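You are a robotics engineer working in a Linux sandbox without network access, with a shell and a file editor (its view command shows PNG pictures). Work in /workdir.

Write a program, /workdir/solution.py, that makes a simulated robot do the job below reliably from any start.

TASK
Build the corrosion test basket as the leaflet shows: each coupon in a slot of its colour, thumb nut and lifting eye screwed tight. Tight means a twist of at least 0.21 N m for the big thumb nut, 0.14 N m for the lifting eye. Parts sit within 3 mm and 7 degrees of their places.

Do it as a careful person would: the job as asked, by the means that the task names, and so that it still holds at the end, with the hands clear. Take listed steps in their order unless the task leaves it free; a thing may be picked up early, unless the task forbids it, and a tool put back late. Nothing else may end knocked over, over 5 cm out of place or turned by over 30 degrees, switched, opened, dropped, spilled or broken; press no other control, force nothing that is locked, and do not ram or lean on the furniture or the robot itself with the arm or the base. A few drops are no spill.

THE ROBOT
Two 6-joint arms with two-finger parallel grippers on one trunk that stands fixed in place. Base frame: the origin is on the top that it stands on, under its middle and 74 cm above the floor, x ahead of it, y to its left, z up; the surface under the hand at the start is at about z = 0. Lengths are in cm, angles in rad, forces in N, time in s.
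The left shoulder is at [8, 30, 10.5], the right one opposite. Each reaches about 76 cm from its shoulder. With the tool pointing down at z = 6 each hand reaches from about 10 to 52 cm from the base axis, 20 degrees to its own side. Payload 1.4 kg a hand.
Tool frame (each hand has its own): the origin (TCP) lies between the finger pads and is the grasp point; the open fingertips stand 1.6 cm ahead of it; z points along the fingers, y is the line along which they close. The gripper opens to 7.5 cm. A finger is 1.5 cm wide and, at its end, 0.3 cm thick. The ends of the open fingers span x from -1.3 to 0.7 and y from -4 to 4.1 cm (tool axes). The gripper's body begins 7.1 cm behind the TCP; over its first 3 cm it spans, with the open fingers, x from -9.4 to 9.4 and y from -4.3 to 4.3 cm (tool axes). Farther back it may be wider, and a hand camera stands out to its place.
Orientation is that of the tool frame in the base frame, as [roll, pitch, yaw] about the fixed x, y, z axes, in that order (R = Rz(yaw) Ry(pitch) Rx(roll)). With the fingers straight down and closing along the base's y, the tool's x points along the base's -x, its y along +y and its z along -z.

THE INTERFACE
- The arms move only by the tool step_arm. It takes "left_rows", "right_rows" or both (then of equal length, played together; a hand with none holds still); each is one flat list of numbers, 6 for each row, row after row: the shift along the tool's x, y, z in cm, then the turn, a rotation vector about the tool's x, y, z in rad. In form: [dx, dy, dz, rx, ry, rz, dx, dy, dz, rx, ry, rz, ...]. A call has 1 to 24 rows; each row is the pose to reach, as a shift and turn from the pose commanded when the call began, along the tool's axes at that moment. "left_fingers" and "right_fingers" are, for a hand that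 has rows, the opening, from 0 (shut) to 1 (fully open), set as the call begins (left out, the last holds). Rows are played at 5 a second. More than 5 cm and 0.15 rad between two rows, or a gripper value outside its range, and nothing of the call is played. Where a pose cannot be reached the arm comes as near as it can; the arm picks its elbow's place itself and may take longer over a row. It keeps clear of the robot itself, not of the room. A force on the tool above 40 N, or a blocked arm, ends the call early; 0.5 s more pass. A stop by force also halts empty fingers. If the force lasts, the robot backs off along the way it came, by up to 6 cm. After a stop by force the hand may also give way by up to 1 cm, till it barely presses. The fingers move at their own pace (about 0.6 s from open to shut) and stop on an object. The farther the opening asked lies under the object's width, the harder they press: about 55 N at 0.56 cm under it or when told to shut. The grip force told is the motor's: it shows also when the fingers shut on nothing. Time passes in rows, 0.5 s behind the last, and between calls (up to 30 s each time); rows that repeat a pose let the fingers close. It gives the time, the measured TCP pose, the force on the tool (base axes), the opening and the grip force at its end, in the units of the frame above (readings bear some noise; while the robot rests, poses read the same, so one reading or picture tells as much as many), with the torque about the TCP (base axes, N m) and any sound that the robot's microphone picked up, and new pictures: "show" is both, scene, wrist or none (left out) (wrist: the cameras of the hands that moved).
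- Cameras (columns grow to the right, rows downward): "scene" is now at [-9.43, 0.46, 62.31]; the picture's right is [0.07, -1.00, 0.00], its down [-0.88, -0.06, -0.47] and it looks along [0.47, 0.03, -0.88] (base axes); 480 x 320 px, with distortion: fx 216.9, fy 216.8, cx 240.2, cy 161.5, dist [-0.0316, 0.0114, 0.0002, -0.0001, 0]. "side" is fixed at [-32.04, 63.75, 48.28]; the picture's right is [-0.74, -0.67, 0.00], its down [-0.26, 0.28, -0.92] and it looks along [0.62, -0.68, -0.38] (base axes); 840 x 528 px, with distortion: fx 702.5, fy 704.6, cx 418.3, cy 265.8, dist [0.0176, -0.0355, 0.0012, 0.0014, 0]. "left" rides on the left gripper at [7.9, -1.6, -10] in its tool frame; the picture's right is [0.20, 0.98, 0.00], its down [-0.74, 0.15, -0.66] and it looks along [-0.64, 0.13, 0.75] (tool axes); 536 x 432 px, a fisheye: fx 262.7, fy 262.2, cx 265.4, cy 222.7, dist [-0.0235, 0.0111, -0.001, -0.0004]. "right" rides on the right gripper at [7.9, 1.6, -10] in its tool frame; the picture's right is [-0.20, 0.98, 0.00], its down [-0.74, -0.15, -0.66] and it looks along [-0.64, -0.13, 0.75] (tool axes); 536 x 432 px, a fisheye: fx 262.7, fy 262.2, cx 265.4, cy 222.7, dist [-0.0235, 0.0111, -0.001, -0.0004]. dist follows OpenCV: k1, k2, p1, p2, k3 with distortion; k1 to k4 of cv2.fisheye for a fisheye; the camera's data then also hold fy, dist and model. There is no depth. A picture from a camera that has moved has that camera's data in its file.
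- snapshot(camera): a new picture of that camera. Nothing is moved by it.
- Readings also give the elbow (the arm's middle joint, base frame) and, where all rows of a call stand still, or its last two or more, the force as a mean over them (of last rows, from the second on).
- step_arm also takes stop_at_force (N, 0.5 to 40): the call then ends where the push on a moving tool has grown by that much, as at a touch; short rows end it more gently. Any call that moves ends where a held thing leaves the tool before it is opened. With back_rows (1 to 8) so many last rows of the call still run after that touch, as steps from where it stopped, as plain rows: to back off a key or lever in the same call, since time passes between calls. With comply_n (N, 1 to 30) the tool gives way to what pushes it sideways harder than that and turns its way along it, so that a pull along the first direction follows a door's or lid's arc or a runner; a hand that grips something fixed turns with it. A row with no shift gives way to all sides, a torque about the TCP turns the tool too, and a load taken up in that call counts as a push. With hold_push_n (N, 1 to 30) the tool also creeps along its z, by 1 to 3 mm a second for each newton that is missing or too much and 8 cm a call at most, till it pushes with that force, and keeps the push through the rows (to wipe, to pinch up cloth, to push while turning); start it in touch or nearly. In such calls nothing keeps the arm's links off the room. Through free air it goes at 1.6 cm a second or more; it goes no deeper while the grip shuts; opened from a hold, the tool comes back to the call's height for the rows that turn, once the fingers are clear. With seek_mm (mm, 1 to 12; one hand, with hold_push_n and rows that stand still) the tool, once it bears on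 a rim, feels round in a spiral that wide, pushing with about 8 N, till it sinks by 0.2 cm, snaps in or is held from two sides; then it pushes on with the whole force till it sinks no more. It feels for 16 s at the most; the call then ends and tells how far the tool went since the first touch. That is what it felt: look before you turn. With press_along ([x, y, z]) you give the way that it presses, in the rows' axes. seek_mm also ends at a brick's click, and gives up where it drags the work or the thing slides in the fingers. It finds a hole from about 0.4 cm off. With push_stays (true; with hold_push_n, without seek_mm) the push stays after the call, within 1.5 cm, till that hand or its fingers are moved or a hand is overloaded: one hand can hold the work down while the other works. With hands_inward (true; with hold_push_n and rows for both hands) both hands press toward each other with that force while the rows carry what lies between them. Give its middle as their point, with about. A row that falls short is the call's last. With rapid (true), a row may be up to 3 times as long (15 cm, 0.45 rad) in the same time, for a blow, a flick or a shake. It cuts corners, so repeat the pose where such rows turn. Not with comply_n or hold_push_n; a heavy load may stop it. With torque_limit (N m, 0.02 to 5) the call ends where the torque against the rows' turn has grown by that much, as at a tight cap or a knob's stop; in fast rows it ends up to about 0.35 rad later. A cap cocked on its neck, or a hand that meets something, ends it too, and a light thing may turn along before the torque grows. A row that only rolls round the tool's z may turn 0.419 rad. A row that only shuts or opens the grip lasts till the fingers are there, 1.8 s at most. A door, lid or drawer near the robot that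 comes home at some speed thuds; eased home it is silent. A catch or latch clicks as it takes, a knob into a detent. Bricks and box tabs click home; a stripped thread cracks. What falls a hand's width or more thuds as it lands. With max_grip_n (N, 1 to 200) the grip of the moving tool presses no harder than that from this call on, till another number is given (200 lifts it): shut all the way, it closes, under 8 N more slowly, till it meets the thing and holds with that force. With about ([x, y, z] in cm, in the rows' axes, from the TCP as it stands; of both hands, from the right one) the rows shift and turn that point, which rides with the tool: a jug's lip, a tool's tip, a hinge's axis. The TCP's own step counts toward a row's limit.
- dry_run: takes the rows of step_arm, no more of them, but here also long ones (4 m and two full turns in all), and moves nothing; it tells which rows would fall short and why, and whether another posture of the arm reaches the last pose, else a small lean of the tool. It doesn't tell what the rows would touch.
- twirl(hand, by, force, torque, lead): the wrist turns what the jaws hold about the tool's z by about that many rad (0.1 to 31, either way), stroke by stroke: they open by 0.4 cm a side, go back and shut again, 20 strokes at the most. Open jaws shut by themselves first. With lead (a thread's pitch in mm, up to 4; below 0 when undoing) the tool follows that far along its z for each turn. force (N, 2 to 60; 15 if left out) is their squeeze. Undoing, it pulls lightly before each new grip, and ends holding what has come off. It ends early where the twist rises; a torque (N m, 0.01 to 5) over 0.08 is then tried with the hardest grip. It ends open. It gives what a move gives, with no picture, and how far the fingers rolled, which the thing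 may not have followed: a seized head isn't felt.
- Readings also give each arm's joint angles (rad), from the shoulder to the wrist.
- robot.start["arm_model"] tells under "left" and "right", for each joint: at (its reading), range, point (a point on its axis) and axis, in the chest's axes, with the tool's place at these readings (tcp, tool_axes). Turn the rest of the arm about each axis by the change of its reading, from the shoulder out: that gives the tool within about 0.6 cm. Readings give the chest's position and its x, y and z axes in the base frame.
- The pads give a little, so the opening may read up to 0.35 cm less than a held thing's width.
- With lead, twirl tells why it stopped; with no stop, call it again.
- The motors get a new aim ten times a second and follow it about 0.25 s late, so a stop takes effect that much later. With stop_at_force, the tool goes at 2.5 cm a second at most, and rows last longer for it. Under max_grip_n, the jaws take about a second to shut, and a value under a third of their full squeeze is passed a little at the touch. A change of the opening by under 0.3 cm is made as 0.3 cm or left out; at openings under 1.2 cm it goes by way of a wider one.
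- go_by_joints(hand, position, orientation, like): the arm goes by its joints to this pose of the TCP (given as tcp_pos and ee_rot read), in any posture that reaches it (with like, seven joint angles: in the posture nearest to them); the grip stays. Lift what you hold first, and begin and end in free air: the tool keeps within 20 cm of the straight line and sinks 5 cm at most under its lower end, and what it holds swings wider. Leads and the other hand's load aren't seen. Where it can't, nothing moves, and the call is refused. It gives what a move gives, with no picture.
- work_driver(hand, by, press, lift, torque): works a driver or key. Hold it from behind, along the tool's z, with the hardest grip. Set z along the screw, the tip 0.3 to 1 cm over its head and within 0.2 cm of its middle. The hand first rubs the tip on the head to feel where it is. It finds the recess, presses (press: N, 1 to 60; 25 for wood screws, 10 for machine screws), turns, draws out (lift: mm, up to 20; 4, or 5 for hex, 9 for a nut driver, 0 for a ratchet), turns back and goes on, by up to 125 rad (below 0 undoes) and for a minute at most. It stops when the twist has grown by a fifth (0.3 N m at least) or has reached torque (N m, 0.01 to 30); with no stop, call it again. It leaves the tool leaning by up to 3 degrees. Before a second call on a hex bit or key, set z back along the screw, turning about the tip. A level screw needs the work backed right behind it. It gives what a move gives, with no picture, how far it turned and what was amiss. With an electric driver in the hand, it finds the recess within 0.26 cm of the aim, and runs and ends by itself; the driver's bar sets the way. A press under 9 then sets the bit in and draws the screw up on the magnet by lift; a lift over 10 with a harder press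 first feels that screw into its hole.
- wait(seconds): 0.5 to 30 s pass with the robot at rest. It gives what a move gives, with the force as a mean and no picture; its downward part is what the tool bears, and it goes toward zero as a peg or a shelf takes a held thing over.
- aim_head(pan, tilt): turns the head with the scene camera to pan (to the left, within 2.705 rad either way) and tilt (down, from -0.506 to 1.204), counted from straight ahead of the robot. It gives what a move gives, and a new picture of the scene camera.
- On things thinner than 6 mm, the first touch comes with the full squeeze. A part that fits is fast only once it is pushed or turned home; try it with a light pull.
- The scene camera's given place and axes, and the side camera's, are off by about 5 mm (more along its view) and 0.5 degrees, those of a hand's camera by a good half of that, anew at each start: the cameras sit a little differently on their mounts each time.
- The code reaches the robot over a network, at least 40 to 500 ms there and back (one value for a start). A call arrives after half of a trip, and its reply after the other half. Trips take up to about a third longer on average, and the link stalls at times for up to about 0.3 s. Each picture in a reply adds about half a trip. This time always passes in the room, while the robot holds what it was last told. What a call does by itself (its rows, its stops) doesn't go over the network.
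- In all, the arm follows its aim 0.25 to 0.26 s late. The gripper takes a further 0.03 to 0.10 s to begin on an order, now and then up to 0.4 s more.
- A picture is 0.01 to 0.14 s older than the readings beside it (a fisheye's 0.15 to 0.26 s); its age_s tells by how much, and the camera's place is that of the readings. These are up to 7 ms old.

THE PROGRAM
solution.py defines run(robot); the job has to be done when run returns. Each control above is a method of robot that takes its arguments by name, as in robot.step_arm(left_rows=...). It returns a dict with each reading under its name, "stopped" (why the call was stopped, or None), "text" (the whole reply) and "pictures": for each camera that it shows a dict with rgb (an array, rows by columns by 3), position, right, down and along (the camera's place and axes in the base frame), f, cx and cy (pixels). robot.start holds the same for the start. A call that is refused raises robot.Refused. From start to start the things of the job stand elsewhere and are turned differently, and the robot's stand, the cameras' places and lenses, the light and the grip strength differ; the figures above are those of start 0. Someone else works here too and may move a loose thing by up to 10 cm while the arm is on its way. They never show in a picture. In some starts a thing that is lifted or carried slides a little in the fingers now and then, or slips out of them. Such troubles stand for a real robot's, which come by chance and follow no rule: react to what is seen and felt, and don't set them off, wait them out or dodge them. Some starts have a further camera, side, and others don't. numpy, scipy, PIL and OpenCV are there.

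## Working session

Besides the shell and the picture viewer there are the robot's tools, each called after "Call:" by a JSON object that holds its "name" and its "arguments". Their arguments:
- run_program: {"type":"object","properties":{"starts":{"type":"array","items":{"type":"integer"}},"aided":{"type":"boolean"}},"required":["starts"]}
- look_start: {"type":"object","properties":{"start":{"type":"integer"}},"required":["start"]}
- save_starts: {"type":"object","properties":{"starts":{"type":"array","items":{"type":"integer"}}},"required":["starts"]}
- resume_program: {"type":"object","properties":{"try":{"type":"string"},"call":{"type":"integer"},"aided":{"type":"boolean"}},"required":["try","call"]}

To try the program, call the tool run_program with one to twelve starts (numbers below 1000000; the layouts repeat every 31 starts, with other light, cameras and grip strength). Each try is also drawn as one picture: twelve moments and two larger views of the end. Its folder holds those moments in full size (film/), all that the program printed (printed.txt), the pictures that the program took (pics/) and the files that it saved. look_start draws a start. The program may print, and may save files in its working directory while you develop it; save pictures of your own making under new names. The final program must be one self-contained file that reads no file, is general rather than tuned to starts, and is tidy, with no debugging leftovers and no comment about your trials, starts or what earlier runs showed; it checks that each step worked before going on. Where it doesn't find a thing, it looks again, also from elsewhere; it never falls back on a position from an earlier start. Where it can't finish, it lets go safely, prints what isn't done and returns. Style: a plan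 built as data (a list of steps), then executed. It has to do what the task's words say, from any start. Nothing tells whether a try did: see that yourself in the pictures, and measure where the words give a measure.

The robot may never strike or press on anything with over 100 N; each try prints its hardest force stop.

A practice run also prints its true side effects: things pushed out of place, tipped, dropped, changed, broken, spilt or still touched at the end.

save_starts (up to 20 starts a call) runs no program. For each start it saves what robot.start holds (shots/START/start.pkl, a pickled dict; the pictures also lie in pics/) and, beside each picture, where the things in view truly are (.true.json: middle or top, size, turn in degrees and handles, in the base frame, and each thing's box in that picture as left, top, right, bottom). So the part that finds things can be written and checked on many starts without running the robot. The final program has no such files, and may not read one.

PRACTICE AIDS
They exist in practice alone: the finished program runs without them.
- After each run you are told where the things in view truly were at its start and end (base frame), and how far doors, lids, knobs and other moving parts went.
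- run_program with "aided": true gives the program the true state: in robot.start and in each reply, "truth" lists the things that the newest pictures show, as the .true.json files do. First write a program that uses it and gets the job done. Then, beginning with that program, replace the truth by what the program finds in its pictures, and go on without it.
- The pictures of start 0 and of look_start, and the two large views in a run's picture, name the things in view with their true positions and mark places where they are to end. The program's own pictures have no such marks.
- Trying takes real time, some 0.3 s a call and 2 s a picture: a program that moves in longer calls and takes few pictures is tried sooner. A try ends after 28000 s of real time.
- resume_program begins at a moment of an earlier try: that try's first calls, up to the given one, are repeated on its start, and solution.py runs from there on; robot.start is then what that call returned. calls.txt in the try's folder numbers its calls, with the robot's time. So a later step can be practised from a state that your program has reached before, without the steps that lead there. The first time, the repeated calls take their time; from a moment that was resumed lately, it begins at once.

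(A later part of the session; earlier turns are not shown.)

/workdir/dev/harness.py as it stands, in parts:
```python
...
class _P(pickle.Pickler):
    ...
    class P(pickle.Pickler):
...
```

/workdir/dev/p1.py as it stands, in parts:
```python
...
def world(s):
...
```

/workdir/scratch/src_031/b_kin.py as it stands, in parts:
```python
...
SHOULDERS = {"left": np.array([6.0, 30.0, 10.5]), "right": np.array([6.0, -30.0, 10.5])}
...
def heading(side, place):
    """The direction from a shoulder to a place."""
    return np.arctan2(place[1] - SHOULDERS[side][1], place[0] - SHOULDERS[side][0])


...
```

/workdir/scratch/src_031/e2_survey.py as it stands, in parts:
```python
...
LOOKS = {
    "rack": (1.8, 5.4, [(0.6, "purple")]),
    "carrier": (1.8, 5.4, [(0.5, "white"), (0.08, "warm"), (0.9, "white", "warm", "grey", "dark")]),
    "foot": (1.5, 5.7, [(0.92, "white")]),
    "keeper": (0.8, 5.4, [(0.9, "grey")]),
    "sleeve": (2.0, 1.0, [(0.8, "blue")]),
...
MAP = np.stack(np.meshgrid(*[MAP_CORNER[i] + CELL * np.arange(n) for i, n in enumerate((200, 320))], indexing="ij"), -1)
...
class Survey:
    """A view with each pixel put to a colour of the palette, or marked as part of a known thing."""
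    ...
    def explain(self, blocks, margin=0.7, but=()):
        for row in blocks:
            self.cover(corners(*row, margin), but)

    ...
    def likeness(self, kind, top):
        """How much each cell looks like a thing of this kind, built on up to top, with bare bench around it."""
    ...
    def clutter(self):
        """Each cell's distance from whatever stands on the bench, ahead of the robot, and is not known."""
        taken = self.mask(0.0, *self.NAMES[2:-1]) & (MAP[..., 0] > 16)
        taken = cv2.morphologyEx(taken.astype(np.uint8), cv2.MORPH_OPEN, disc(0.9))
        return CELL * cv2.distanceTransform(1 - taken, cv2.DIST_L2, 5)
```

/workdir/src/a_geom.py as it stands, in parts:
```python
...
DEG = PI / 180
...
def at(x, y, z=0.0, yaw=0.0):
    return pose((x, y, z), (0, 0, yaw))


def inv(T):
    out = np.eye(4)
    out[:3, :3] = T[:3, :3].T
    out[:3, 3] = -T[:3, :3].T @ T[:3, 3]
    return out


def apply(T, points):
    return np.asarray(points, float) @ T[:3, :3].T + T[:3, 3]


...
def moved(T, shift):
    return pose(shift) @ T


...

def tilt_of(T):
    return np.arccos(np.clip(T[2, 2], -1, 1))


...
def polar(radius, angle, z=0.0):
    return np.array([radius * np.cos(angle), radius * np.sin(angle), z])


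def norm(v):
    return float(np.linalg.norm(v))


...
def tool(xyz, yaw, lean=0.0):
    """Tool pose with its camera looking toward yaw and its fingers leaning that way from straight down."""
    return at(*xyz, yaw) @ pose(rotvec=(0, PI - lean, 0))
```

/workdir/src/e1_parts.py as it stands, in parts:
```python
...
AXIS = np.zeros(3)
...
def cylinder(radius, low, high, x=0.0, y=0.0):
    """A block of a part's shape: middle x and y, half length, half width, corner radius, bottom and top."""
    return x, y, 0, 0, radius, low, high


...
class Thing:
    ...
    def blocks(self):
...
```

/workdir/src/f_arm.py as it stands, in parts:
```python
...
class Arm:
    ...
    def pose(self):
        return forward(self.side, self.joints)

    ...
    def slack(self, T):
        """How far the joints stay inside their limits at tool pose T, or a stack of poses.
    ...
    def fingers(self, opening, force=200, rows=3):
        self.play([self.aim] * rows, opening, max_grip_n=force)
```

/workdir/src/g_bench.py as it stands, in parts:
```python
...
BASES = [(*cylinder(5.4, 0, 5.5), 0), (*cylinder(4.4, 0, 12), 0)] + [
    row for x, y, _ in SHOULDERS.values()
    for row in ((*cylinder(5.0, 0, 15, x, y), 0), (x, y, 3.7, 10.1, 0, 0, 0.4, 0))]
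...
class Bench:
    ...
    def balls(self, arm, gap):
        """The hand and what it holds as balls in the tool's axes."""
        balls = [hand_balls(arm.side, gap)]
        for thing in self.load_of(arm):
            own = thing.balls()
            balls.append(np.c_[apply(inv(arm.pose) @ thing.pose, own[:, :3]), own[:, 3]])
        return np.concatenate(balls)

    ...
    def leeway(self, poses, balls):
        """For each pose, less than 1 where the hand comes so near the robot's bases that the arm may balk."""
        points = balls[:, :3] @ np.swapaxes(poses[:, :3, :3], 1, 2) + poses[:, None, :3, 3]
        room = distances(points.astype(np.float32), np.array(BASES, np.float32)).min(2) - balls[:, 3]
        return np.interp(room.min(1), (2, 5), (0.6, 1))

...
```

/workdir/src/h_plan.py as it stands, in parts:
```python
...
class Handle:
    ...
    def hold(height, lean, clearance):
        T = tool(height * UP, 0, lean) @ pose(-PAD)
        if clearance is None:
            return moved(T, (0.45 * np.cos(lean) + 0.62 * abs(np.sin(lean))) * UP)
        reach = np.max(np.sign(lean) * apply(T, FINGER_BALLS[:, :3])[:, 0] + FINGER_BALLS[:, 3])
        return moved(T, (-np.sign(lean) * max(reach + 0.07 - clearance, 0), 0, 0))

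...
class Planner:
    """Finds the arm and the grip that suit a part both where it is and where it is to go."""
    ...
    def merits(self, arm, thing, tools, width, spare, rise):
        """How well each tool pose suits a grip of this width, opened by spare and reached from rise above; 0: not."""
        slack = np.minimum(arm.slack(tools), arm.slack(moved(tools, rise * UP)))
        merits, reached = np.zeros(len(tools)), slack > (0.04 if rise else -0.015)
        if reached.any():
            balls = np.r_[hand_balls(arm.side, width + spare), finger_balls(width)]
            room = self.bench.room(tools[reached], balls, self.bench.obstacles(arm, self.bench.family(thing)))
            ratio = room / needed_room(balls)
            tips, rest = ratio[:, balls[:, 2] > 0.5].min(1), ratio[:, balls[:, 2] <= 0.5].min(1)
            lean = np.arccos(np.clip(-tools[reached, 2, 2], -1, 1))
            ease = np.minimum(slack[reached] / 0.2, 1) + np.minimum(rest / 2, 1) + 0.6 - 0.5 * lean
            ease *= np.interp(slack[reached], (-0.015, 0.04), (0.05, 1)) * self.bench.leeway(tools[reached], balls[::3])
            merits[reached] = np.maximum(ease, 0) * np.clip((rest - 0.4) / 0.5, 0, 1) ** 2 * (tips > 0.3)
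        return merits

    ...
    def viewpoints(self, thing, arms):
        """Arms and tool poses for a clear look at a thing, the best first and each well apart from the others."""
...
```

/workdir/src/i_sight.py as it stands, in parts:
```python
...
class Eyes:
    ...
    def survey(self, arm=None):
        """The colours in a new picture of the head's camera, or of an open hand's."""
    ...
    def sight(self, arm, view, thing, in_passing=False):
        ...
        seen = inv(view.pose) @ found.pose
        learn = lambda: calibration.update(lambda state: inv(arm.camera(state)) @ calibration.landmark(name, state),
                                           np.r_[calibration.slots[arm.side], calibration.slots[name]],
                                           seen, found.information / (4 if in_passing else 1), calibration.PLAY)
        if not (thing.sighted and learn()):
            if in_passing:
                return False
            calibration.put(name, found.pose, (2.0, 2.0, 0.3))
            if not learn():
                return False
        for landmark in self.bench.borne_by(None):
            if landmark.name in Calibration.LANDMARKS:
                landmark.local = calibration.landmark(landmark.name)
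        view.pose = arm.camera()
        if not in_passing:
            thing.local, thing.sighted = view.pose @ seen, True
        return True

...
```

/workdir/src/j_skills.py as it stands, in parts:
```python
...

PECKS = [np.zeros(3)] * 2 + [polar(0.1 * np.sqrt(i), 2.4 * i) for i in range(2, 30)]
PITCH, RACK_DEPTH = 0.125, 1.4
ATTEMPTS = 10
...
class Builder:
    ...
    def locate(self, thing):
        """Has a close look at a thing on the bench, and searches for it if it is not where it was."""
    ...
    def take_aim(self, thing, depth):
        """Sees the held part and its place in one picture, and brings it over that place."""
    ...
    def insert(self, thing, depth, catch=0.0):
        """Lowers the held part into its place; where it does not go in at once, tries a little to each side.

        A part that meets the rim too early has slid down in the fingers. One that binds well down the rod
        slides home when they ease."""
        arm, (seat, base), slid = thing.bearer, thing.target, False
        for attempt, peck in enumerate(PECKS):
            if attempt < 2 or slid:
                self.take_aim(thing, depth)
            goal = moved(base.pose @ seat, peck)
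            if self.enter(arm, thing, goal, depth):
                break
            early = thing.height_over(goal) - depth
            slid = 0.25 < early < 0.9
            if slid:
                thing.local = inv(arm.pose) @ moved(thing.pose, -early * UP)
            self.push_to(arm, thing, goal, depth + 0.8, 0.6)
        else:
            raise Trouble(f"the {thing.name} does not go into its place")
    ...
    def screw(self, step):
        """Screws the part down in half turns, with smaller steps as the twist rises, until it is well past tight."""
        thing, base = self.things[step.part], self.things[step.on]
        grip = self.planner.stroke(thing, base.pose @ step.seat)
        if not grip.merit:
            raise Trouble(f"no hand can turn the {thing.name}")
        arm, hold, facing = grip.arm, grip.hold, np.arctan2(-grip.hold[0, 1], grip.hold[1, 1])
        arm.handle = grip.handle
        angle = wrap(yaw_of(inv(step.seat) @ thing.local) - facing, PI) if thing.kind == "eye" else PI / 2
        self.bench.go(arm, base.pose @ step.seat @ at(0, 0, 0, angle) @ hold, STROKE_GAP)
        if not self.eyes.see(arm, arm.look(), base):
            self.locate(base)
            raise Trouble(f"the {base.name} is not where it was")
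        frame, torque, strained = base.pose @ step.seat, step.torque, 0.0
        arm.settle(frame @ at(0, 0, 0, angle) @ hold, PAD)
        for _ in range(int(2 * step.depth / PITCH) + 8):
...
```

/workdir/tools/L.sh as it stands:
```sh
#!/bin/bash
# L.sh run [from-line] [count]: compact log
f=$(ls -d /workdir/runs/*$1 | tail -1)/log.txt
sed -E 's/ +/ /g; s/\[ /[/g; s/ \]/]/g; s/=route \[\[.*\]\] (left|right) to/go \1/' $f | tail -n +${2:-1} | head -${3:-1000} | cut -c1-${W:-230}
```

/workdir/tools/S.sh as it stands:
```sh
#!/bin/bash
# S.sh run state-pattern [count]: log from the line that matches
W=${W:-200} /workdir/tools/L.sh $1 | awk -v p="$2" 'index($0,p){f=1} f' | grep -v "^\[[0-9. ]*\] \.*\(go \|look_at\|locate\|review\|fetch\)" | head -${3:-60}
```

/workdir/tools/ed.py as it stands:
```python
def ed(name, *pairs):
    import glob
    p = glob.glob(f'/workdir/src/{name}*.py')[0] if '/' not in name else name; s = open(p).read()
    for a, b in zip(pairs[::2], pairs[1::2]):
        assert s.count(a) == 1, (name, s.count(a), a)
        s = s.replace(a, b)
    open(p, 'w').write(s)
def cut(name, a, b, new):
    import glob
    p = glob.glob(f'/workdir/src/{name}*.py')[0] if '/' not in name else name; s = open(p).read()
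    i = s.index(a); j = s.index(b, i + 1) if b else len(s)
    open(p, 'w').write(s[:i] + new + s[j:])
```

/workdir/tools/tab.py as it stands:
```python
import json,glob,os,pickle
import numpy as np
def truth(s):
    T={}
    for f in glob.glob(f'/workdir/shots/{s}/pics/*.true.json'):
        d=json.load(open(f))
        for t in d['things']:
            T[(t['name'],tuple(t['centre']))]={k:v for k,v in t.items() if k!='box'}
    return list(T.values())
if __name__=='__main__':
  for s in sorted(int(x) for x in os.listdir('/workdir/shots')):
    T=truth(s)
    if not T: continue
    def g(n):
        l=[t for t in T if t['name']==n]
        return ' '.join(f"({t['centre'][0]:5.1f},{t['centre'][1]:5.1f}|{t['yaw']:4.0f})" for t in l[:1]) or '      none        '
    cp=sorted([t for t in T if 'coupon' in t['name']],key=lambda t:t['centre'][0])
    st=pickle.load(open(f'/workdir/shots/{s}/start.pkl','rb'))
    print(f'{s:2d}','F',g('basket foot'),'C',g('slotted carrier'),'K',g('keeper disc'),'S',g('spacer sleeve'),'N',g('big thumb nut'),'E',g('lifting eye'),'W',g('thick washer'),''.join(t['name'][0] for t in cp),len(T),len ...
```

```bash
cd /workdir && W=190 tools/S.sh 032_start123 "12 fit guard rod 2" 400 | grep -av "in_hand\|sight_\|spot_" | head -90; W=170 tools/L.sh 032_start120 1 6
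```

```text
[352 768.2] STATE 352 12 fit guard rod 2
[352 768.2] fit <fit guard rod 2>
[353 768.2] ..pick guard rod 2 grip(2.3 right w1.0 lean -30/30 to carrier)
[358 788.3] ...=see True right rack est [34.8 -11.17 0.04] yaw -0.7 tilt 0.1
[361 795.5] ...=settle None miss [-0.07 0.12 -0.04] rot [0.08 -0.07 -0.05] droop [-3 1 -15 10 -2 -2]
[362 798.1] ...=fingers None tcp [40.57 -13.89 7.64] lean 30 gap 0.86 F [-0.5 0. -0.5] lag [-5 1 -15 10 -3 -1]
[363 800.2] ..=pick None tcp [40.79 -13.87 10.31] lean 30 gap 0.86 F [1.1 0.1 -0.2] lag [0 -10 -15 19 -7 -3]
[363 800.2] .insert guard rod 2 1.40 0.00
[363 800.2] ..take_aim guard rod 2 1.40
[365 805.5] ...=see True right guard rod 2 est [22.78 15.34 5.6] yaw 52.2 tilt 1.0 inhand [-2.67 0.02 6.67] TRUE [22.0, 15.4, 9.2] z0 5.1 yaw -37.0 tilt 0
[365 805.5] ...=see True right foot est [28.58 18.47 0.38] yaw 7.9 tilt 0.2 TRUE [28.1, 18.7, 7.4] z0 0.0 yaw 9.0 tilt 0
[369 814.0] ...=settle None miss [0.06 0.2 0.03] rot [0.35 0.11 0.06] droop [-3 8 -18 13 -2 -4]
[370 816.3] ...=push_to 1.08 to 0.40 rel [0.51 -0.2 1.48 -0.65 -1.71 -0.4] F [-0.1 3.5 4.7]
[370 816.3] ..=enter False guard rod 2 at 0.08
[371 817.8] ..=push_to 0.11 to 2.20 rel [-0.08 -0.17 2.31 -0.67 -0.01 -0.02] F [-0.1 0.1 -0.3]
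[371 817.8] ..take_aim guard rod 2 1.40
[373 819.5] ...=see True right guard rod 2 est [22.83 15.49 5.17] yaw 52.7 tilt 1.0 inhand [-2.18 0.02 6.74] TRUE [21.4, 15.7, 8.6] z0 4.5 yaw -36.0 tilt 1
[373 819.5] ...=see True right foot est [28.7 18.4 0.34] yaw 7.7 tilt 0.3 TRUE [28.1, 18.7, 7.4] z0 0.0 yaw 9.0 tilt 0
[377 827.7] ...=settle None miss [-0.08 0.09 0.11] rot [0.03 0.07 0.11] droop [-4 7 -8 4 -2 -2]
[378 830.0] ...=push_to 1.15 to 0.40 rel [0.59 -0.19 1.55 -0.77 -1.76 -0.27] F [-0.7 -2. 0.8]
[378 830.0] ..=enter False guard rod 2 at 0.15
[379 831.6] ..=push_to 0.18 to 2.20 rel [0.13 -0.21 2.38 -0.69 -0.53 -0.07] F [0.1 1. 0.7]
[382 837.6] ...=settle None miss [0.12 -0.12 -0.11] rot [-0.33 0.05 0.07] droop [-1 2 -6 2 2 -2]
[383 839.8] ...=push_to 1.18 to 0.40 rel [0.41 -0.18 1.58 -0.59 -1.7 -0.19] F [-0.1 -2.1 -0.3]
[383 839.8] ..=enter False guard rod 2 at 0.18
[384 841.3] ..=push_to 0.46 to 2.20 rel [-0.01 -0.06 2.66 -0.11 -0.58 -0.04] F [0.4 0.9 -0.4]
[385 842.6] ...=settle None miss [-0.05 0.01 0.1] rot [0.05 0.06 0.06] droop [-1 2 -6 2 2 -2]
[386 844.9] ...=push_to 1.19 to 0.40 rel [0.44 -0.07 1.59 -0.23 -1.83 -0.07] F [0.3 -0.6 1.9]
[386 844.9] ..=enter False guard rod 2 at 0.19
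[387 846.5] ..=push_to 0.31 to 2.20 rel [-0.07 -0.25 2.51 -0.66 -0.57 -0.1] F [-0.5 -1.6 -0.7]
[390 852.5] ...=settle None miss [-0.01 -0.11 -0.1] rot [-0.23 0.06 -0.13] droop [-1 1 -11 6 5 -1]
[391 854.8] ...=push_to 1.18 to 0.40 rel [0.46 0.01 1.58 -0.32 -1.66 0.1] F [-0.7 -2.2 1.4]
[391 854.8] ..=enter False guard rod 2 at 0.18
[392 856.4] ..=push_to 0.55 to 2.20 rel [0.04 0.16 2.75 0.12 -0.69 0.09] F [-0.1 1.5 1.3]
[395 862.7] ...=settle None miss [-0.08 0.09 -0.07] rot [0.01 -0.18 -0.02] droop [-2 1 -6 2 1 -2]
[396 865.0] ...=push_to 1.19 to 0.40 rel [0.35 -0.11 1.59 -0.35 -1.7 -0.12] F [0.5 2.2 3.7]
[396 865.0] ..=enter False guard rod 2 at 0.19
[397 866.6] ..=push_to 0.40 to 2.20 rel [0.01 -0. 2.6 0.05 -0.57 0.01] F [-0.4 -0.5 0.2]
[400 872.6] ...=settle None miss [0.05 0.1 -0.06] rot [0.22 0.07 0.06] droop [-2 1 -11 7 0 -4]
[401 874.9] ...=push_to 1.23 to 0.40 rel [0.46 -0.24 1.63 -0.56 -1.76 -0.42] F [-0.5 3.8 4.3]
[401 874.9] ..=enter False guard rod 2 at 0.23
[402 876.2] ..=push_to 0.22 to 2.20 rel [-0.11 -0.11 2.42 -0.31 -0.18 0.02] F [-0.5 -1.6 -2.2]
[403 877.6] ...=settle None miss [-0.03 0.07 -0.1] rot [0.01 0.18 -0.04] droop [-2 1 -11 7 0 -4]
[404 879.9] ...=push_to 1.20 to 0.40 rel [0.4 -0.08 1.6 -0.28 -1.44 -0.1] F [-0.1 1.1 1.4]
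[404 879.9] ..=enter False guard rod 2 at 0.20
[405 881.5] ..=push_to 0.22 to 2.20 rel [0.03 -0.06 2.42 -0.19 -0.32 0.04] F [0.3 1.6 -0.5]
[408 887.6] ...=settle None miss [0.1 0.05 0.25] rot [0.26 0.17 0.11] droop [-1 8 -13 9 1 -6]
[409 890.2] ...=push_to 1.15 to 0.40 rel [0.3 -0.13 1.55 -0.95 -1.27 -0.1] F [0.2 -0.8 2.6]
[409 890.2] ..=enter False guard rod 2 at 0.15
[410 891.7] ..=push_to 0.07 to 2.20 rel [-0.02 -0.2 2.27 -0.82 -0.37 -0.07] F [-0.1 -0.3 -0.8]
[413 897.7] ...=settle None miss [0.04 -0.17 -0.08] rot [-0.35 -0.07 -0.23] droop [-2 8 -11 7 0 -4]
[414 900.0] ...=push_to 1.20 to 0.40 rel [0.54 -0.25 1.6 -0.64 -1.84 -0.25] F [0.4 -0.3 1.1]
[414 900.0] ..=enter False guard rod 2 at 0.20
[415 901.4] ..=push_to 0.22 to 2.20 rel [0.03 -0.02 2.42 -0.13 -0.23 -0.02] F [0.7 -3.1 -2.]
[418 907.4] ...=settle None miss [0.13 -0.12 -0.1] rot [-0.21 -0.09 -0.12] droop [-1 3 -10 9 4 -4]
[419 909.5] ...=push_to 1.18 to 0.40 rel [0.54 -0.22 1.58 -0.65 -1.96 -0.1] F [0. 1.2 0.7]
[419 909.5] ..=enter False guard rod 2 at 0.18
[420 911.0] ..=push_to 0.50 to 2.20 rel [-0.07 -0.09 2.7 -0.24 -0.24 0.16] F [-0.8 -1.9 -0.8]
[423 917.3] ...=settle None miss [0. 0.03 -0.11] rot [0.04 -0.14 -0.23] droop [-1 2 -11 9 0 -5]
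[424 919.5] ...=push_to 1.15 to 0.40 rel [0.56 -0.28 1.55 -0.7 -1.74 -0.36] F [-0.8 -2.5 1.6]
[424 919.5] ..=enter False guard rod 2 at 0.15
[425 921.0] ..=push_to 0.11 to 2.20 rel [-0.08 -0.28 2.31 -0.46 -0.18 -0.2] F [0.4 -1. -0.7]
[427 924.7] ...=settle None miss [0.06 -0.05 -0.1] rot [-0.16 0.07 -0.03] droop [-1 1 -12 10 1 -5]
[428 927.0] ...=push_to 1.20 to 0.40 rel [0.48 -0.13 1.6 -0.44 -1.9 -0.23] F [0.2 -0.6 1.5]
[428 927.0] ..=enter False guard rod 2 at 0.20
[429 928.4] ..=push_to 0.22 to 2.20 rel [-0.08 -0.09 2.42 -0.05 -0.33 -0.02] F [0.9 -1.6 -1.4]
[431 932.3] ...=settle None miss [-0.09 0.01 0.04] rot [0.16 -0.06 0.13] droop [-1 3 -14 11 0 -4]
[432 934.6] ...=push_to 1.05 to 0.40 rel [0.46 -0.33 1.45 -0.76 -1.64 -0.27] F [-0.2 1.6 1.4]
[432 934.6] ..=enter False guard rod 2 at 0.05
[433 936.1] ..=push_to 0.30 to 2.20 rel [0.04 -0.33 2.5 -0.61 -0.41 -0.16] F [-0.5 -0.7 -0.8]
[436 942.3] ...=settle None miss [-0.06 0.04 -0.11] rot [0.22 0.09 0.16] droop [-4 7 -24 15 0 -1]
[437 944.5] ...=push_to 1.19 to 0.40 rel [0.56 -0.09 1.59 -0.27 -1.64 -0.16] F [-0.5 0.8 1.6]
[437 944.5] ..=enter False guard rod 2 at 0.19
[438 946.0] ..=push_to 0.63 to 2.20 rel [0.1 -0.01 2.83 -0.01 -0.1 -0.03] F [-0.1 -2. -0.7]
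[441 952.2] ...=settle None miss [0.04 0.09 -0.06] rot [0.04 0.23 -0.19] droop [-2 -1 -11 10 2 -5]
[442 954.5] ...=push_to 1.18 to 0.40 rel [0.62 -0.23 1.58 -0.79 -2.09 -0.14] F [-0.1 -2. 0.4]
[442 954.5] ..=enter False guard rod 2 at 0.18
[443 956.1] ..=push_to 0.49 to 2.20 rel [-0.1 -0.22 2.69 -0.5 -0.14 -0.09] F [0.3 -0.5 -0.8]
[446 962.3] ...=settle None miss [-0.02 -0.05 0.03] rot [-0. -0.2 -0.12] droop [0 6 -14 10 -2 -8]
[447 964.6] ...=push_to 1.13 to 0.40 rel [0.17 -0.27 1.53 -0.61 -1.23 -0.41] F [-0.7 -0.8 2.5]
[447 964.6] ..=enter False guard rod 2 at 0.13
[448 966.1] ..=push_to 0.73 to 2.20 rel [0.06 -0.24 2.93 -0.6 -0.89 -0.33] F [-0.1 0.3 -0.2]
[449 967.7] ...=settle None miss [0.07 0. -0.01] rot [-0.15 0.26 0.1] droop [0 6 -14 10 -2 -8]
[450 970.0] ...=push_to 1.19 to 0.40 rel [0.62 -0.3 1.59 -0.83 -1.74 -0.53] F [-0.3 2.9 3.]
[450 970.0] ..=enter False guard rod 2 at 0.19
[451 971.5] ..=push_to -0.01 to 2.20 rel [-0.03 -0.16 2.19 -0.76 -0.25 -0.16] F [0. 1. -0.7]
[454 977.5] ...=settle None miss [0.16 -0.04 -0.13] rot [-0.16 0.14 -0.03] droop [0 3 -19 18 6 -8]
[455 979.6] ...=push_to 0.85 to 0.40 rel [0.61 -0.29 1.25 -0.57 -1.69 -0.25] F [0.7 1.8 -0.1]
[455 979.6] ..=enter False guard rod 2 at -0.15
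[456 981.2] ..=push_to 0.05 to 2.20 rel [-0.03 -0.18 2.25 -0.35 -0.12 -0.21] F [0.1 1.8 0.9]
[0 0.0] STATE 0 0 calibrate cameras
[1 0.0] fit1 find_mount_ share 0.93 n 54 moved [-0.15 -0.17 0.15 0.22 -0.05 -0.08]
[2 2.5] go left [8.27 61.97 24.86] lean 28
[4 7.6] fit2 find_mount_ share 0.97 n 56 moved [0.17 0.03 0.1 0.01 -0.02 0.07]
[5 10.2] go right [8.27 -61.97 24.86] lean 28
[6 15.4] STATE 6 1 find parts
```

```bash
cd /workdir && W=190 tools/S.sh 032_start123 "12 fit guard rod 2" 400 | sed -n '7,36p'; W=190 tools/S.sh 032_start123 "12 fit guard rod 2" 600 | grep -av "in_hand\|sight_\|spot_\|settle\|push_to" | sed -n '30,75p'
```

```text
[362 798.1] ...=fingers None tcp [40.57 -13.89 7.64] lean 30 gap 0.86 F [-0.5 0. -0.5] lag [-5 1 -15 10 -3 -1]
[363 800.2] ..=pick None tcp [40.79 -13.87 10.31] lean 30 gap 0.86 F [1.1 0.1 -0.2] lag [0 -10 -15 19 -7 -3]
[363 800.2] .insert guard rod 2 1.40 0.00
[363 800.2] ..take_aim guard rod 2 1.40
[365 805.5] fit160 in_hand_guardrod2 share 0.78 n 14 moved [0.24 -0.01 0.04 0.01 0.52 0.01]
[365 805.5] fit161 in_hand_guardrod2 share 0.79 n 15 moved [0.23 -0.01 0.03 0.01 0.51 0.01]
[365 805.5] fit162 in_hand_guardrod2 share 0.45 n 10 moved [-0.03 0.04 0.01 0.07 1.77 0.11]
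[365 805.5] fit163 in_hand_guardrod2 share 0.89 n 16 moved [0.24 0.03 0.05 0.09 0.53 0.14]
[365 805.5] fit164 in_hand_guardrod2 share 0.79 n 15 moved [0.24 -0.01 0.04 0.01 0.47 0.01]
[365 805.5] fit165 in_hand_guardrod2 share 0.75 n 12 moved [0.02 -0.04 -0.01 -0.18 -1.58 -0.27]
[365 805.5] ...=see True right guard rod 2 est [22.78 15.34 5.6] yaw 52.2 tilt 1.0 inhand [-2.67 0.02 6.67] TRUE [22.0, 15.4, 9.2] z0 5.1 yaw -37.0 tilt 0
[365 805.5] fit166 sight_foot share 0.83 n 157 moved [-0.09 -0.03 0.33 0.35 -0. 0.52]
[365 805.5] ...=see True right foot est [28.58 18.47 0.38] yaw 7.9 tilt 0.2 TRUE [28.1, 18.7, 7.4] z0 0.0 yaw 9.0 tilt 0
[369 814.0] ...=settle None miss [0.06 0.2 0.03] rot [0.35 0.11 0.06] droop [-3 8 -18 13 -2 -4]
[370 816.3] ...=push_to 1.08 to 0.40 rel [0.51 -0.2 1.48 -0.65 -1.71 -0.4] F [-0.1 3.5 4.7]
[370 816.3] ..=enter False guard rod 2 at 0.08
[371 817.8] ..=push_to 0.11 to 2.20 rel [-0.08 -0.17 2.31 -0.67 -0.01 -0.02] F [-0.1 0.1 -0.3]
[371 817.8] ..take_aim guard rod 2 1.40
[373 819.5] fit167 in_hand_guardrod2 share 0.12 n 2 moved [0.02 0. -0. -0.03 0.13 -0.04]
[373 819.5] fit168 in_hand_guardrod2 share 0.15 n 2 moved [0.01 0. 0.01 0.02 -0.08 0.03]
[373 819.5] fit169 in_hand_guardrod2 share 0.68 n 17 moved [-0.02 0.02 0.01 0.12 1.16 0.21]
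[373 819.5] fit170 in_hand_guardrod2 share 0.23 n 3 moved [-0.13 0.02 -0.02 -0.02 -1.1 0.02]
[373 819.5] fit171 in_hand_guardrod2 share 0.23 n 3 moved [-0.13 0.02 -0.02 -0.02 -1.06 0.01]
[373 819.5] fit172 in_hand_guardrod2 share 0.72 n 18 moved [-0.02 0.02 0.01 0.11 1.14 0.19]
[373 819.5] ...=see True right guard rod 2 est [22.83 15.49 5.17] yaw 52.7 tilt 1.0 inhand [-2.18 0.02 6.74] TRUE [21.4, 15.7, 8.6] z0 4.5 yaw -36.0 tilt 1
[373 819.5] fit173 sight_foot share 0.84 n 155 moved [-0.05 0.05 0.03 0.31 0.18 0.24]
[373 819.5] ...=see True right foot est [28.7 18.4 0.34] yaw 7.7 tilt 0.3 TRUE [28.1, 18.7, 7.4] z0 0.0 yaw 9.0 tilt 0
[377 827.7] ...=settle None miss [-0.08 0.09 0.11] rot [0.03 0.07 0.11] droop [-4 7 -8 4 -2 -2]
[378 830.0] ...=push_to 1.15 to 0.40 rel [0.59 -0.19 1.55 -0.77 -1.76 -0.27] F [-0.7 -2. 0.8]
[378 830.0] ..=enter False guard rod 2 at 0.15
[447 964.6] ..=enter False guard rod 2 at 0.13
[450 970.0] ..=enter False guard rod 2 at 0.19
[455 979.6] ..=enter False guard rod 2 at -0.15
[460 989.7] ..=enter False guard rod 2 at 0.18
[465 1000.0] ..=enter False guard rod 2 at 0.22
[469 1007.3] ..=enter False guard rod 2 at 0.16
[474 1017.4] ..=enter False guard rod 2 at 0.15
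[479 1027.4] ..=enter False guard rod 2 at 0.21
[484 1037.2] ..=enter False guard rod 2 at 0.14
[489 1047.2] ..=enter True guard rod 2 at -1.01
[490 1048.7] .let_go guard rod 2
[492 1051.2] ..=fingers None tcp [23.23 15.08 9.03] lean 28 gap 1.86 F [-0.5 -0.7 -0.5] lag [-1 0 -8 6 1 -6]
[494 1053.3] ..=see True right foot est [28.62 18.33 0.25] yaw 7.5 tilt 0.5 TRUE [28.1, 18.7, 7.4] z0 0.0 yaw 9.0 tilt 0
[494 1053.3] fit175 refine_guardrod2 share 0.00 n 0 moved [-0.13 -0.18 0.01 -1.06 -0.46 0.01]
[494 1053.3] fit176 refine_guardrod2 share 0.00 n 0 moved [-0.14 -0.17 0. -1.05 -0.45 0.01]
[494 1053.3] .=see False right guard rod 2 est [24.98 15.51 2.13] yaw 52.5 tilt 0.5 local [-3.98 -2.3 0.4 0. 0. 45.] TRUE [19.4, 13.7, 0.5] z0 -0.2 yaw -71.0 tilt 90
[496 1059.0] ...=see True right foot est [28.74 18.19 0.37] yaw 7.2 tilt 0.6 TRUE [28.1, 18.7, 7.4] z0 0.0 yaw 9.0 tilt 0
[496 1059.0] fit178 refine_guardrod2 share 0.39 n 11 moved [0.02 -0.1 0.01 0.27 0.3 -0.]
[496 1059.0] fit179 refine_guardrod2 share 0.36 n 10 moved [0.01 -0.09 0.01 0.5 0.17 -0.]
[496 1059.0] ..=see False right guard rod 2 est [25.09 15.4 2.29] yaw 52.2 tilt 0.6 local [-3.98 -2.3 0.4 0. 0. 45.] TRUE [27.5, 23.3, 6.1] z0 2.0 yaw -81.0 tilt 0
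[499 1062.3] ...=see True right foot est [28.53 18.16 0.35] yaw 7.3 tilt 0.7 TRUE [28.1, 18.7, 7.4] z0 0.0 yaw 9.0 tilt 0
[499 1062.3] fit182 refine_guardrod2 share 0.29 n 8 moved [-0. -0. 0. -0.88 0.43 0.]
[499 1062.3] fit183 refine_guardrod2 share 0.39 n 11 moved [0.01 0.05 -0.03 -0.73 0.05 -0.]
[499 1062.3] ..=see False right guard rod 2 est [24.9 15.37 2.29] yaw 52.3 tilt 0.7 local [-3.98 -2.3 0.4 0. 0. 45.] TRUE [19.4, 13.7, 0.5] z0 -0.2 yaw -71.0 tilt 90
[502 1066.4] ...=see True right foot est [28.7 18.34 0.18] yaw 7.1 tilt 0.3 TRUE [28.1, 18.7, 7.4] z0 0.0 yaw 9.0 tilt 0
[502 1066.4] fit185 refine_guardrod2 share 0.36 n 10 moved [-0.06 0.08 0.01 0.68 0.79 0.]
[502 1066.4] fit186 refine_guardrod2 share 0.39 n 11 moved [-0.05 0.07 0.01 0.65 0.69 0.]
[502 1066.4] ..=see False right guard rod 2 est [25.04 15.56 2.08] yaw 52.1 tilt 0.3 local [-3.98 -2.3 0.4 0. 0. 45.] TRUE [27.5, 23.3, 6.1] z0 2.0 yaw -81.0 tilt 0
[503 1066.4] TROUBLE the guard rod 2 is not seen in its place
[503 1066.4] recover <fit guard rod 2>
[504 1068.8] .=fingers None tcp [25.61 9.56 16.76] lean 30 gap 7.5 F [-0.2 -0.6 -0.6] lag [-3 5 -10 10 2 -2]
[505 1070.9] fit <fit guard rod 2>
[506 1070.9] ..=see True right foot est [28.71 18.38 0.16] yaw 7.2 tilt 0.3 TRUE [28.1, 18.7, 7.4] z0 0.0 yaw 9.0 tilt 0
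[506 1070.9] fit188 refine_guardrod2 share 0.32 n 9 moved [-0. 0.08 0.1 -0.41 1.5 -0.]
[506 1070.9] fit189 refine_guardrod2 share 0.32 n 9 moved [-0.05 0.03 -0.04 0.76 -0.05 -0.]
[506 1070.9] .=see False right guard rod 2 est [25.05 15.58 2.06] yaw 52.2 tilt 0.3 local [-3.98 -2.3 0.4 0. 0. 45.] TRUE [27.5, 23.3, 6.1] z0 2.0 yaw -81.0 tilt 0
[508 1073.8] ...=see True right foot est [28.55 18.24 0.26] yaw 7.5 tilt 0.5 TRUE [28.1, 18.7, 7.4] z0 0.0 yaw 9.0 tilt 0
[508 1073.8] fit191 refine_guardrod2 share 0.43 n 12 moved [0.02 -0.09 0.02 -0.03 0.17 -0.]
[508 1073.8] fit192 refine_guardrod2 share 0.39 n 11 moved [0.02 -0.1 0.02 -0.13 0.25 -0.]
[508 1073.8] ..=see False right guard rod 2 est [24.92 15.44 2.19] yaw 52.5 tilt 0.5 local [-3.98 -2.3 0.4 0. 0. 45.] TRUE [19.4, 13.7, 0.5] z0 -0.2 yaw -71.0 tilt 90
[511 1077.0] ...=see True right foot est [28.55 18.14 0.34] yaw 7.3 tilt 0.7 TRUE [28.1, 18.7, 7.4] z0 0.0 yaw 9.0 tilt 0
[511 1077.0] fit195 refine_guardrod2 share 0.29 n 8 moved [0.02 0.04 -0. -0.39 0.22 -0.]
[511 1077.0] fit196 refine_guardrod2 share 0.39 n 11 moved [-0. 0.01 -0.02 -0.95 0.23 0.]
[511 1077.0] ..=see False right guard rod 2 est [24.92 15.35 2.29] yaw 52.3 tilt 0.7 local [-3.98 -2.3 0.4 0. 0. 45.] TRUE [19.4, 13.7, 0.5] z0 -0.2 yaw -71.0 tilt 90
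[514 1081.1] ...=see True right foot est [28.7 18.34 0.08] yaw 7.1 tilt 0.1 TRUE [28.1, 18.7, 7.4] z0 0.0 yaw 9.0 tilt 0
[514 1081.1] fit198 refine_guardrod2 share 0.32 n 9 moved [-0.02 0.02 0.01 0.26 0.35 0.]
```

```bash
cd /workdir && cat > scratch/e1.py <<'EOF'
from ed import ed
# robot's parked arms in surveys; clutter brought up to date
ed('i_sight', '''        survey.explain(BASES)
''', '''        survey.explain(BASES + [UPPER_ARMS[side] for side, other in self.bench.arms.items() if other.parked])
''')
ed('g_bench', '''PARKED = np.array([1.5, 0.0, 1.35, 1.3, 0, 0])
''', '''PARKED = np.array([1.5, 0.0, 1.35, 1.3, 0, 0])
UPPER_ARMS = {side: (*cylinder(3.8, 0, 42, x, y + 2 * np.sign(y)), 0) for side, (x, y, _) in SHOULDERS.items()}
''')
ed('j_skills', '''                self.bench.clutter, self.backdrop = survey.clutter(), survey
''', '''                self.backdrop = Survey(survey.view)
                self.note_clutter()
''', '''            arm, view = self.locate(self.things[name])
''', '''            arm, view = self.locate(self.things[name])
            self.note_clutter()
''', '''    def sort_by_metal(''', '''    def note_clutter(self):
        """Takes for clutter whatever the head saw at first and no thing accounts for."""
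        self.backdrop.explain(BASES + [row for thing in self.things.values() for row in thing.blocks()])
        self.bench.clutter = self.backdrop.clutter()

    def sort_by_metal(''')
ed('e2_survey', '''        likeness, found = self.likeness(kind, top) * (np.abs(MAP[..., 0] - 30) < 32) * (np.abs(MAP[..., 1]) < 50), []
''', '''        likeness, found = self.likeness(kind, top) * (np.abs(MAP - [33, 0]) < [29, 50]).all(2), []
''')
# viewpoints
ed('h_plan', '''        choices = np.array([(yaw, lean) for yaw in range(-90, 91, 15) for lean in range(0, 61, 10)]) * DEG
        for arm in arms:
            ahead = heading(arm.side, target)
            tools = np.array([tool(target, ahead + yaw, lean) @ at(0, 0, -back) for yaw, lean in choices])
''', '''        choices = np.array([(yaw * DEG, lean * DEG, aside)
                            for yaw in range(-90, 91, 15) for lean in range(0, 61, 10) for aside in (0, 0.5, -0.5)])
        for arm in arms:
            tools = np.array([tool(target, heading(arm.side, target) + yaw, lean) @ at(0, aside * (back + 10), -back)
                              for yaw, lean, aside in choices])
''', '''            merit = (np.minimum(slack / 0.3, 1) + np.minimum(room / 5, 1) - 0.2 * np.abs(choices[:, 0])
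                     - np.abs(choices[:, 1] - 0.35) - 0.02 * norm(target - SHOULDERS[arm.side]) - 0.6 * arm.parked)
            for i in np.flatnonzero((slack > 0.08) & (room > 2.3)):
''', '''            merit = (np.minimum(slack / 0.3, 1) + np.minimum(room / 5, 1) - np.abs(choices - [0, 0.35, 0]) @ [0.2, 1, 2]
                     - 0.02 * norm(target - SHOULDERS[arm.side]) - 0.6 * arm.parked)
            for i in np.flatnonzero((slack > 0.08) & (room > 2.3) & (tools[:, 0, 3] > 3)):
''')
EOF
PYTHONPATH=tools python3 scratch/e1.py; cat > scratch/q2.py <<'EOF'
exec(open('/workdir/dev/p1.py').read().split("if __name__")[0])
for s in map(int,sys.argv[1:]):
    b=world(s); P=Planner(b)
    for a in b.arms.values(): a.parked=True
    out=f'{s}'
    for n in LOOKS:
        t=b.things[n]; t0=time.time(); v=P.viewpoints(t,list(b.arms.values()))
        d=lambda arm,T: f'{arm.side[0]}{180-tilt_of(T)/DEG:.0f}'+('*' if abs(apply(inv(T),t.middle)[1])>1 else '')
        out+=f' | {n} {len(v)} '+','.join(d(*x) for x in v[:2])+f' t{time.time()-t0:.1f}'
    print(out,flush=True)
EOF
ls shots | tr '\n' ' '; head -12 dev/lib.py; python3 scratch/q2.py 22 4 7 20 28 30
```

```text
0 1 10 11 12 14 15 16 17 18 19 2 20 21 22 23 24 25 26 27 28 29 3 30 31 32 33 34 4 44 5 6 7 8 9 import sys,glob,pickle,os,time
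sys.path.insert(0,'/workdir/tools')
exec(''.join(open(f).read() for f in sorted(glob.glob('/workdir/src/*.py'))))
from tab import truth
from PIL import Image
np.set_printoptions(precision=2,suppress=True,linewidth=170)
NAMES={'foot': 'basket foot', 'carrier': 'slotted carrier', 'keeper': 'keeper disc', 'sleeve': 'spacer sleeve', 'nut': 'big thumb nut', 'eye': 'lifting eye','rack':'thick washer'}
def tpose(T,k):
    l=[t for t in T if t['name']==NAMES[k]]
    if not l: return None
    t=l[0]
    if k=='rack': return at(*t['centre'][:2],0,(t['yaw']+90)*DEG)@at(10.5,3.2)
22 | rack 20 r30,r30 t0.1 | carrier 15 l20,l20 t0.2 | foot 11 r20,l20 t0.1 | keeper 6 l20*,l20* t0.1 | sleeve 13 r20,r30 t0.2 | nut 14 l20,l20 t0.3 | eye 12 r20,r20 t0.2
4 | rack 15 r30,r30 t0.1 | carrier 10 l20,r20 t0.1 | foot 19 r20,l20 t0.2 | keeper 16 l20,l20 t0.2 | sleeve 9 r20,r30 t0.2 | nut 14 r10,r20* t0.2 | eye 11 r20,r20 t0.2
7 | rack 21 r30,r30 t0.1 | carrier 13 l20,r30 t0.1 | foot 21 l20,r20 t0.2 | keeper 15 l20,l20 t0.2 | sleeve 17 r20,r20 t0.3 | nut 14 r20,l20 t0.3 | eye 18 l20,l20 t0.3
20 | rack 18 r30,l30 t0.1 | carrier 6 r50,l20* t0.1 | foot 18 l20,l30 t0.2 | keeper 12 l20,l30 t0.2 | sleeve 16 r20,r20 t0.3 | nut 17 l20,l20 t0.3 | eye 15 l20,l20 t0.3
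28 | rack 19 r30,r30 t0.1 | carrier 14 l20,l20* t0.1 | foot 19 l20,r20 t0.2 | keeper 15 l20,l20 t0.2 | sleeve 12 l20,r30 t0.2 | nut 18 l20,l20 t0.3 | eye 18 l30,r30 t0.2
30 | rack 22 r30,r30 t0.1 | carrier 15 l20,r20 t0.2 | foot 17 l20,l30 t0.2 | keeper 13 l20,l20 t0.2 | sleeve 11 r20,r40 t0.1 | nut 14 r20,r20 t0.3 | eye 11 l20,r20 t0.2
```

```bash
cd /workdir && cat > scratch/e2.py <<'EOF'
from ed import ed
ed('i_sight', '''            if not learn():
                return False
''', '''            level = abs(found.pose[2, 3]) < 1.0 and tilt_of(found.pose) < 2.5 * DEG
            if not (learn() or level and found.share > 0.8):
                return False
''')
ed('h_plan', '''        merits, reached = np.zeros(len(tools)), slack > (0.04 if rise else -0.015)
''', '''        spare_slack = slack - (0.04 if rise else -0.015)
        merits, reached = np.zeros(len(tools)), spare_slack > 0
''', '''            ease *= np.interp(slack[reached], (-0.015, 0.04), (0.05, 1)) * self.bench.leeway(tools[reached], balls[::3])
''', '''            ease *= np.interp(spare_slack[reached], (0, 0.055), (0.05, 1))
            ease *= self.bench.leeway(tools[reached], balls[::3])
''')
ed('j_skills', '''PECKS = [np.zeros(3)] * 2 + [polar(0.1 * np.sqrt(i), 2.4 * i) for i in range(2, 30)]
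''', '''# Places to try around a seat. They reach farther along x, the way in which a part can slide between the fingers.
PECKS = [AXIS] * 2 + sorted((polar(0.1 * np.sqrt(i), 2.4 * i) for i in range(2, 90)),
                            key=lambda place: np.hypot(place[0], 2 * place[1]))[:30]
''', '''            if attempt < 2 or slid:
                self.take_aim(thing, depth)
            goal = moved(base.pose @ seat, peck)
''', '''            if attempt in (0, 1, 6, 18) or slid:
                self.take_aim(thing, depth)
            goal = moved(base.pose @ seat, apply(at(0, 0, 0, closing_yaw(arm.pose)), peck))
''', '''        arm, hold, facing = grip.arm, grip.hold, np.arctan2(-grip.hold[0, 1], grip.hold[1, 1])
''', '''        arm, hold, facing = grip.arm, grip.hold, closing_yaw(grip.hold)
''')
ed('a_geom', '''def tilt_of(T):''', '''def closing_yaw(T):
    """The yaw of a tool pose, told by the line along which its fingers close."""
    return np.arctan2(-T[0, 1], T[1, 1])


def tilt_of(T):''')
EOF
PYTHONPATH=tools python3 scratch/e2.py; nproc; (for g in "0 1 2 3 4 5 6 7" "8 9 10 11 12 44 14 15" "16 17 18 19 20 21 22 23" "24 25 26 27 28 29 30"; do OMP_NUM_THREADS=1 python3 dev/p1.py $g > "scratch/p1_${g%% *}.txt" 2>&1 & done; wait); cat scratch/p1_0.txt scratch/p1_8.txt scratch/p1_16.txt scratch/p1_24.txt | sed -E 's/ +/ /g; s/\([-0-9]*\)//g; s/ (ca|sl|co|gu|ke|wa|nu|ey|scr):/ /g'
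```

```text
2
0 t18 cost 5.5 [16.5 8.7] -> [18. 7.5] l2.4 l2.2 r2.2 r2.5 r2.4 l2.0 r2.3 r2.5 r2.5 r2.5 r2.6 r2.4 l2.4 l2.4 r2.4 l2.4 viar1.6r1.9 l2.1
1 t17 cost 2.5 [21.1 18.2] -> [30. 6.] l2.4 l2.2 r2.2 l2.6 r2.1 r2.3 l2.3 l2.3 r2.3 r2.4 r2.4 r2.5 l2.4 l2.4 r2.4 l2.1 l1.9 l1.8
2 t18 cost 1.9 [43.4 4. ] -> [18. 1.5] l2.3 l2.3 l2.3 r2.5 r2.6 r2.6 r2.6 l2.0 r2.3 r2.5 r2.5 r2.5 l2.4 l2.4 l2.4 l2.2 l1.9 l2.0
3 t19 cost 4.6 [25.1 -2. ] l2.2 r2.3 r2.6 r2.6 r2.3 r2.3 r2.6 r2.6 r2.6 r2.6 r2.5 l2.4 r2.4 l2.4 r2.1 viar1.6r1.9 r1.8
4 t16 cost 3.8 [22.8 -2.5] -> [19.5 3. ] l2.3 l1.9 r2.2 r2.6 r2.5 r2.5 r2.5 r2.3 r2.3 r2.5 r2.4 r2.5 l2.4 r2.4 r2.2 l2.2 r1.1 l2.0
5 t17 cost 5.2 [22. 9.7] l2.3 l2.1 r2.4 l2.3 r2.3 r2.1 r2.3 r1.9 r2.5 r2.4 r2.3 l2.4 l2.4 l2.4 l2.4 viar1.7r2.0 l2.1
6 t15 cost 1.7 [11.6 11.1] -> [21. 9.] l2.4 l2.2 l2.1 r2.3 r2.4 l2.3 r2.3 r2.2 r2.3 r2.5 r2.5 r2.4 l2.4 l2.5 l2.4 l2.4 r2.0 l2.1
7 t19 cost 5.1 [25. 2.] l2.1 r2.2 r2.5 r2.3 r2.4 r2.5 r2.5 r2.3 r2.6 r2.5 r2.5 l2.4 l2.4 l2.2 l2.0 vial1.7l2.0 l1.8
8 t30 cost 5.8 [25.6 16.1] -> [33. 16.5] l2.4 l2.3 l2.1 l2.6 l2.5 l2.3 l2.3 l2.3 r2.3 l2.3 l2.3 r2.3 l2.4 l2.4 l2.4 l2.2 vial1.7r2.0 l2.0
9 t40 cost 7.1 [33.9 2. ] -> [22.5 -1.5] l2.4 l2.4 r2.2 r2.5 r2.3 r2.6 r2.6 r2.3 r2.4 r2.5 r2.4 r2.6 l2.4 l2.4 r2.4 r2.1 vial1.6l2.0 r1.9
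10 t8 cost 1.1 [28.6 21. ] l2.2 l2.1 l2.6 l2.6 l2.6 l2.5 l1.8 l2.4 l2.4 l2.4 l2.3 l2.4 l2.4 l2.4 l2.4 r1.9 l2.1
11 t18 cost 3.5 [36.6 0. ] -> [30. -3.] r2.3 l2.2 r2.3 r2.3 r2.4 r2.5 r2.5 r2.5 r2.4 r2.6 r2.5 r2.4 l2.4 r2.4 r2.4 r1.9 r1.8 r1.2
12 t17 cost 1.2 [22.6 -7.3] l2.0 r2.3 r2.1 r2.3 r2.6 r2.6 r2.6 r2.6 r2.6 r2.6 r2.5 l2.4 r2.5 r2.4 r2.3 r1.7 r2.0
44 t15 cost 1.0 [22.7 -3.2] l2.0 r2.2 r2.6 r2.6 r2.3 r2.3 r2.6 r2.5 r2.5 r2.6 r2.5 l2.4 r2.4 r2.4 r2.1 r1.9 r1.9
14 t14 cost 2.8 [31. 3.2] -> [25.5 6. ] l2.4 l2.2 l2.1 r2.5 l2.3 r2.5 r2.3 r2.3 r2.3 r2.6 r2.4 r2.5 l2.4 l2.4 r1.6 l2.2 r1.9 l1.9
15 t19 cost 6.7 [20. 8.5] -> [25.5 6. ] l2.4 l2.4 r2.3 l2.6 r2.3 r2.3 l2.3 l2.3 r2.3 r2.4 r2.5 r2.4 l2.4 l2.4 l1.5 l2.2 vial1.7r2.0 l1.9
16 t35 cost 5.8 [ 19.4 -10.4] -> [24. -9.] r2.4 r2.1 r2.3 r2.6 r2.6 r2.3 r2.6 r2.6 r2.5 r2.6 r2.6 r2.5 r2.4 r2.5 r1.8 r2.4 vial1.7l2.0 r2.0
17 t15 cost 1.5 [15.2 7.3] -> [18. 6.] l2.4 l2.3 l2.1 l2.3 r2.3 r2.6 r2.5 r2.5 r2.3 r2.6 r2.5 r2.5 l2.4 l2.4 l2.4 l2.4 r1.9 l2.0
18 t15 cost 1.8 [14.4 4.9] -> [19.5 9. ] l2.4 l2.1 l2.3 l2.5 l2.4 r2.6 r2.3 r2.3 r2.3 r2.6 r2.4 r2.4 l2.4 l2.4 l2.2 l2.4 r1.9 l2.1
19 t10 cost 4.1 [39.8 26.1] -> [ 16.5 -10.5] l2.2 r1.7 r2.1 r2.6 r2.6 r2.4 r2.1 r2.3 r2.2 r2.6 r2.5 r2.5 l2.4 r2.4 l2.4 r2.4 r1.5 r2.0
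20 t14 cost 1.8 [36.7 15.1] -> [18. 10.5] l2.4 l2.0 r2.3 r2.3 l2.4 l2.5 l2.5 l2.3 r2.3 l2.4 r2.5 r2.4 l2.4 l2.4 l2.4 l2.4 r1.9 l2.0
21 t17 cost 5.1 [25.5 1.8] l2.1 r2.3 l2.0 r2.5 r2.5 r2.5 r2.6 r2.3 r2.5 r2.6 r2.5 l2.4 r2.4 l2.4 l2.0 viar1.6r1.9 l1.8
22 t15 cost 5.5 [13.1 11.7] -> [18. 4.5] l2.4 l2.1 r2.2 r2.5 r2.5 l2.4 l2.3 r2.5 r2.3 r2.4 r2.6 r2.5 l2.2 l2.5 r2.4 l2.3 viar1.6l1.9 l2.0
23 t18 cost 5.3 [21.8 14.6] -> [24. 10.5] l2.4 l2.2 l2.3 l2.6 l2.6 l2.5 l2.3 l2.3 r2.3 l2.4 l2.3 r2.5 l2.4 l2.5 l2.4 l2.4 viar1.6r1.9 l2.0
24 t16 cost 5.4 [17.5 10.8] -> [19.5 10.5] l2.4 l2.0 r2.3 l2.5 l2.5 r2.3 l2.3 l2.5 l2.5 r2.4 l2.4 r2.5 l2.4 l2.4 l2.2 l2.4 vial1.6r1.9 l2.1
25 t14 cost 3.0 [17.1 11. ] -> [16.5 0. ] l2.4 l2.4 r2.3 r2.6 l2.1 l2.5 r2.3 r2.3 l2.3 r2.3 r2.5 r2.4 l2.4 r2.4 l2.4 r2.2 l1.8 r1.9
26 t18 cost 2.9 [22.5 20.1] -> [16.5 10.5] l2.4 l2.0 l2.1 l2.3 l2.6 l2.6 l2.5 r2.0 l2.3 r2.5 r2.4 l2.3 l2.4 l2.4 r2.4 l2.4 r2.0 l2.0
27 t20 cost 1.9 [23. 14.] -> [25.5 9. ] l2.4 l2.4 l2.3 r2.3 l2.3 l2.6 l2.5 l2.3 r2.3 r2.5 r2.5 r2.4 l2.4 l2.4 l2.4 l2.3 l1.7 l2.0
28 t18 cost 1.1 [27.8 6.6] l2.2 l2.3 l2.4 l2.3 r2.2 r2.3 r2.3 l2.3 r2.5 r2.4 r2.4 l2.4 l2.4 l2.4 l2.1 r1.9 l1.9
29 t41 cost 6.9 [36.6 10.3] -> [19.5 -1.5] l2.4 l2.1 l2.2 r2.3 r2.6 r2.6 r2.6 r2.5 r2.3 r2.6 r2.6 r2.3 l2.4 r2.4 r2.4 r2.1 vial1.7l2.0 r1.9
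30 t17 cost 5.8 [37.6 9.8] -> [27. 3.] r2.2 l2.3 r2.1 l2.5 r2.3 r2.5 r2.5 r2.5 r2.3 r2.5 r2.5 r2.5 l2.4 l2.4 r2.4 l2.1 vial1.6r1.9 l1.8
```

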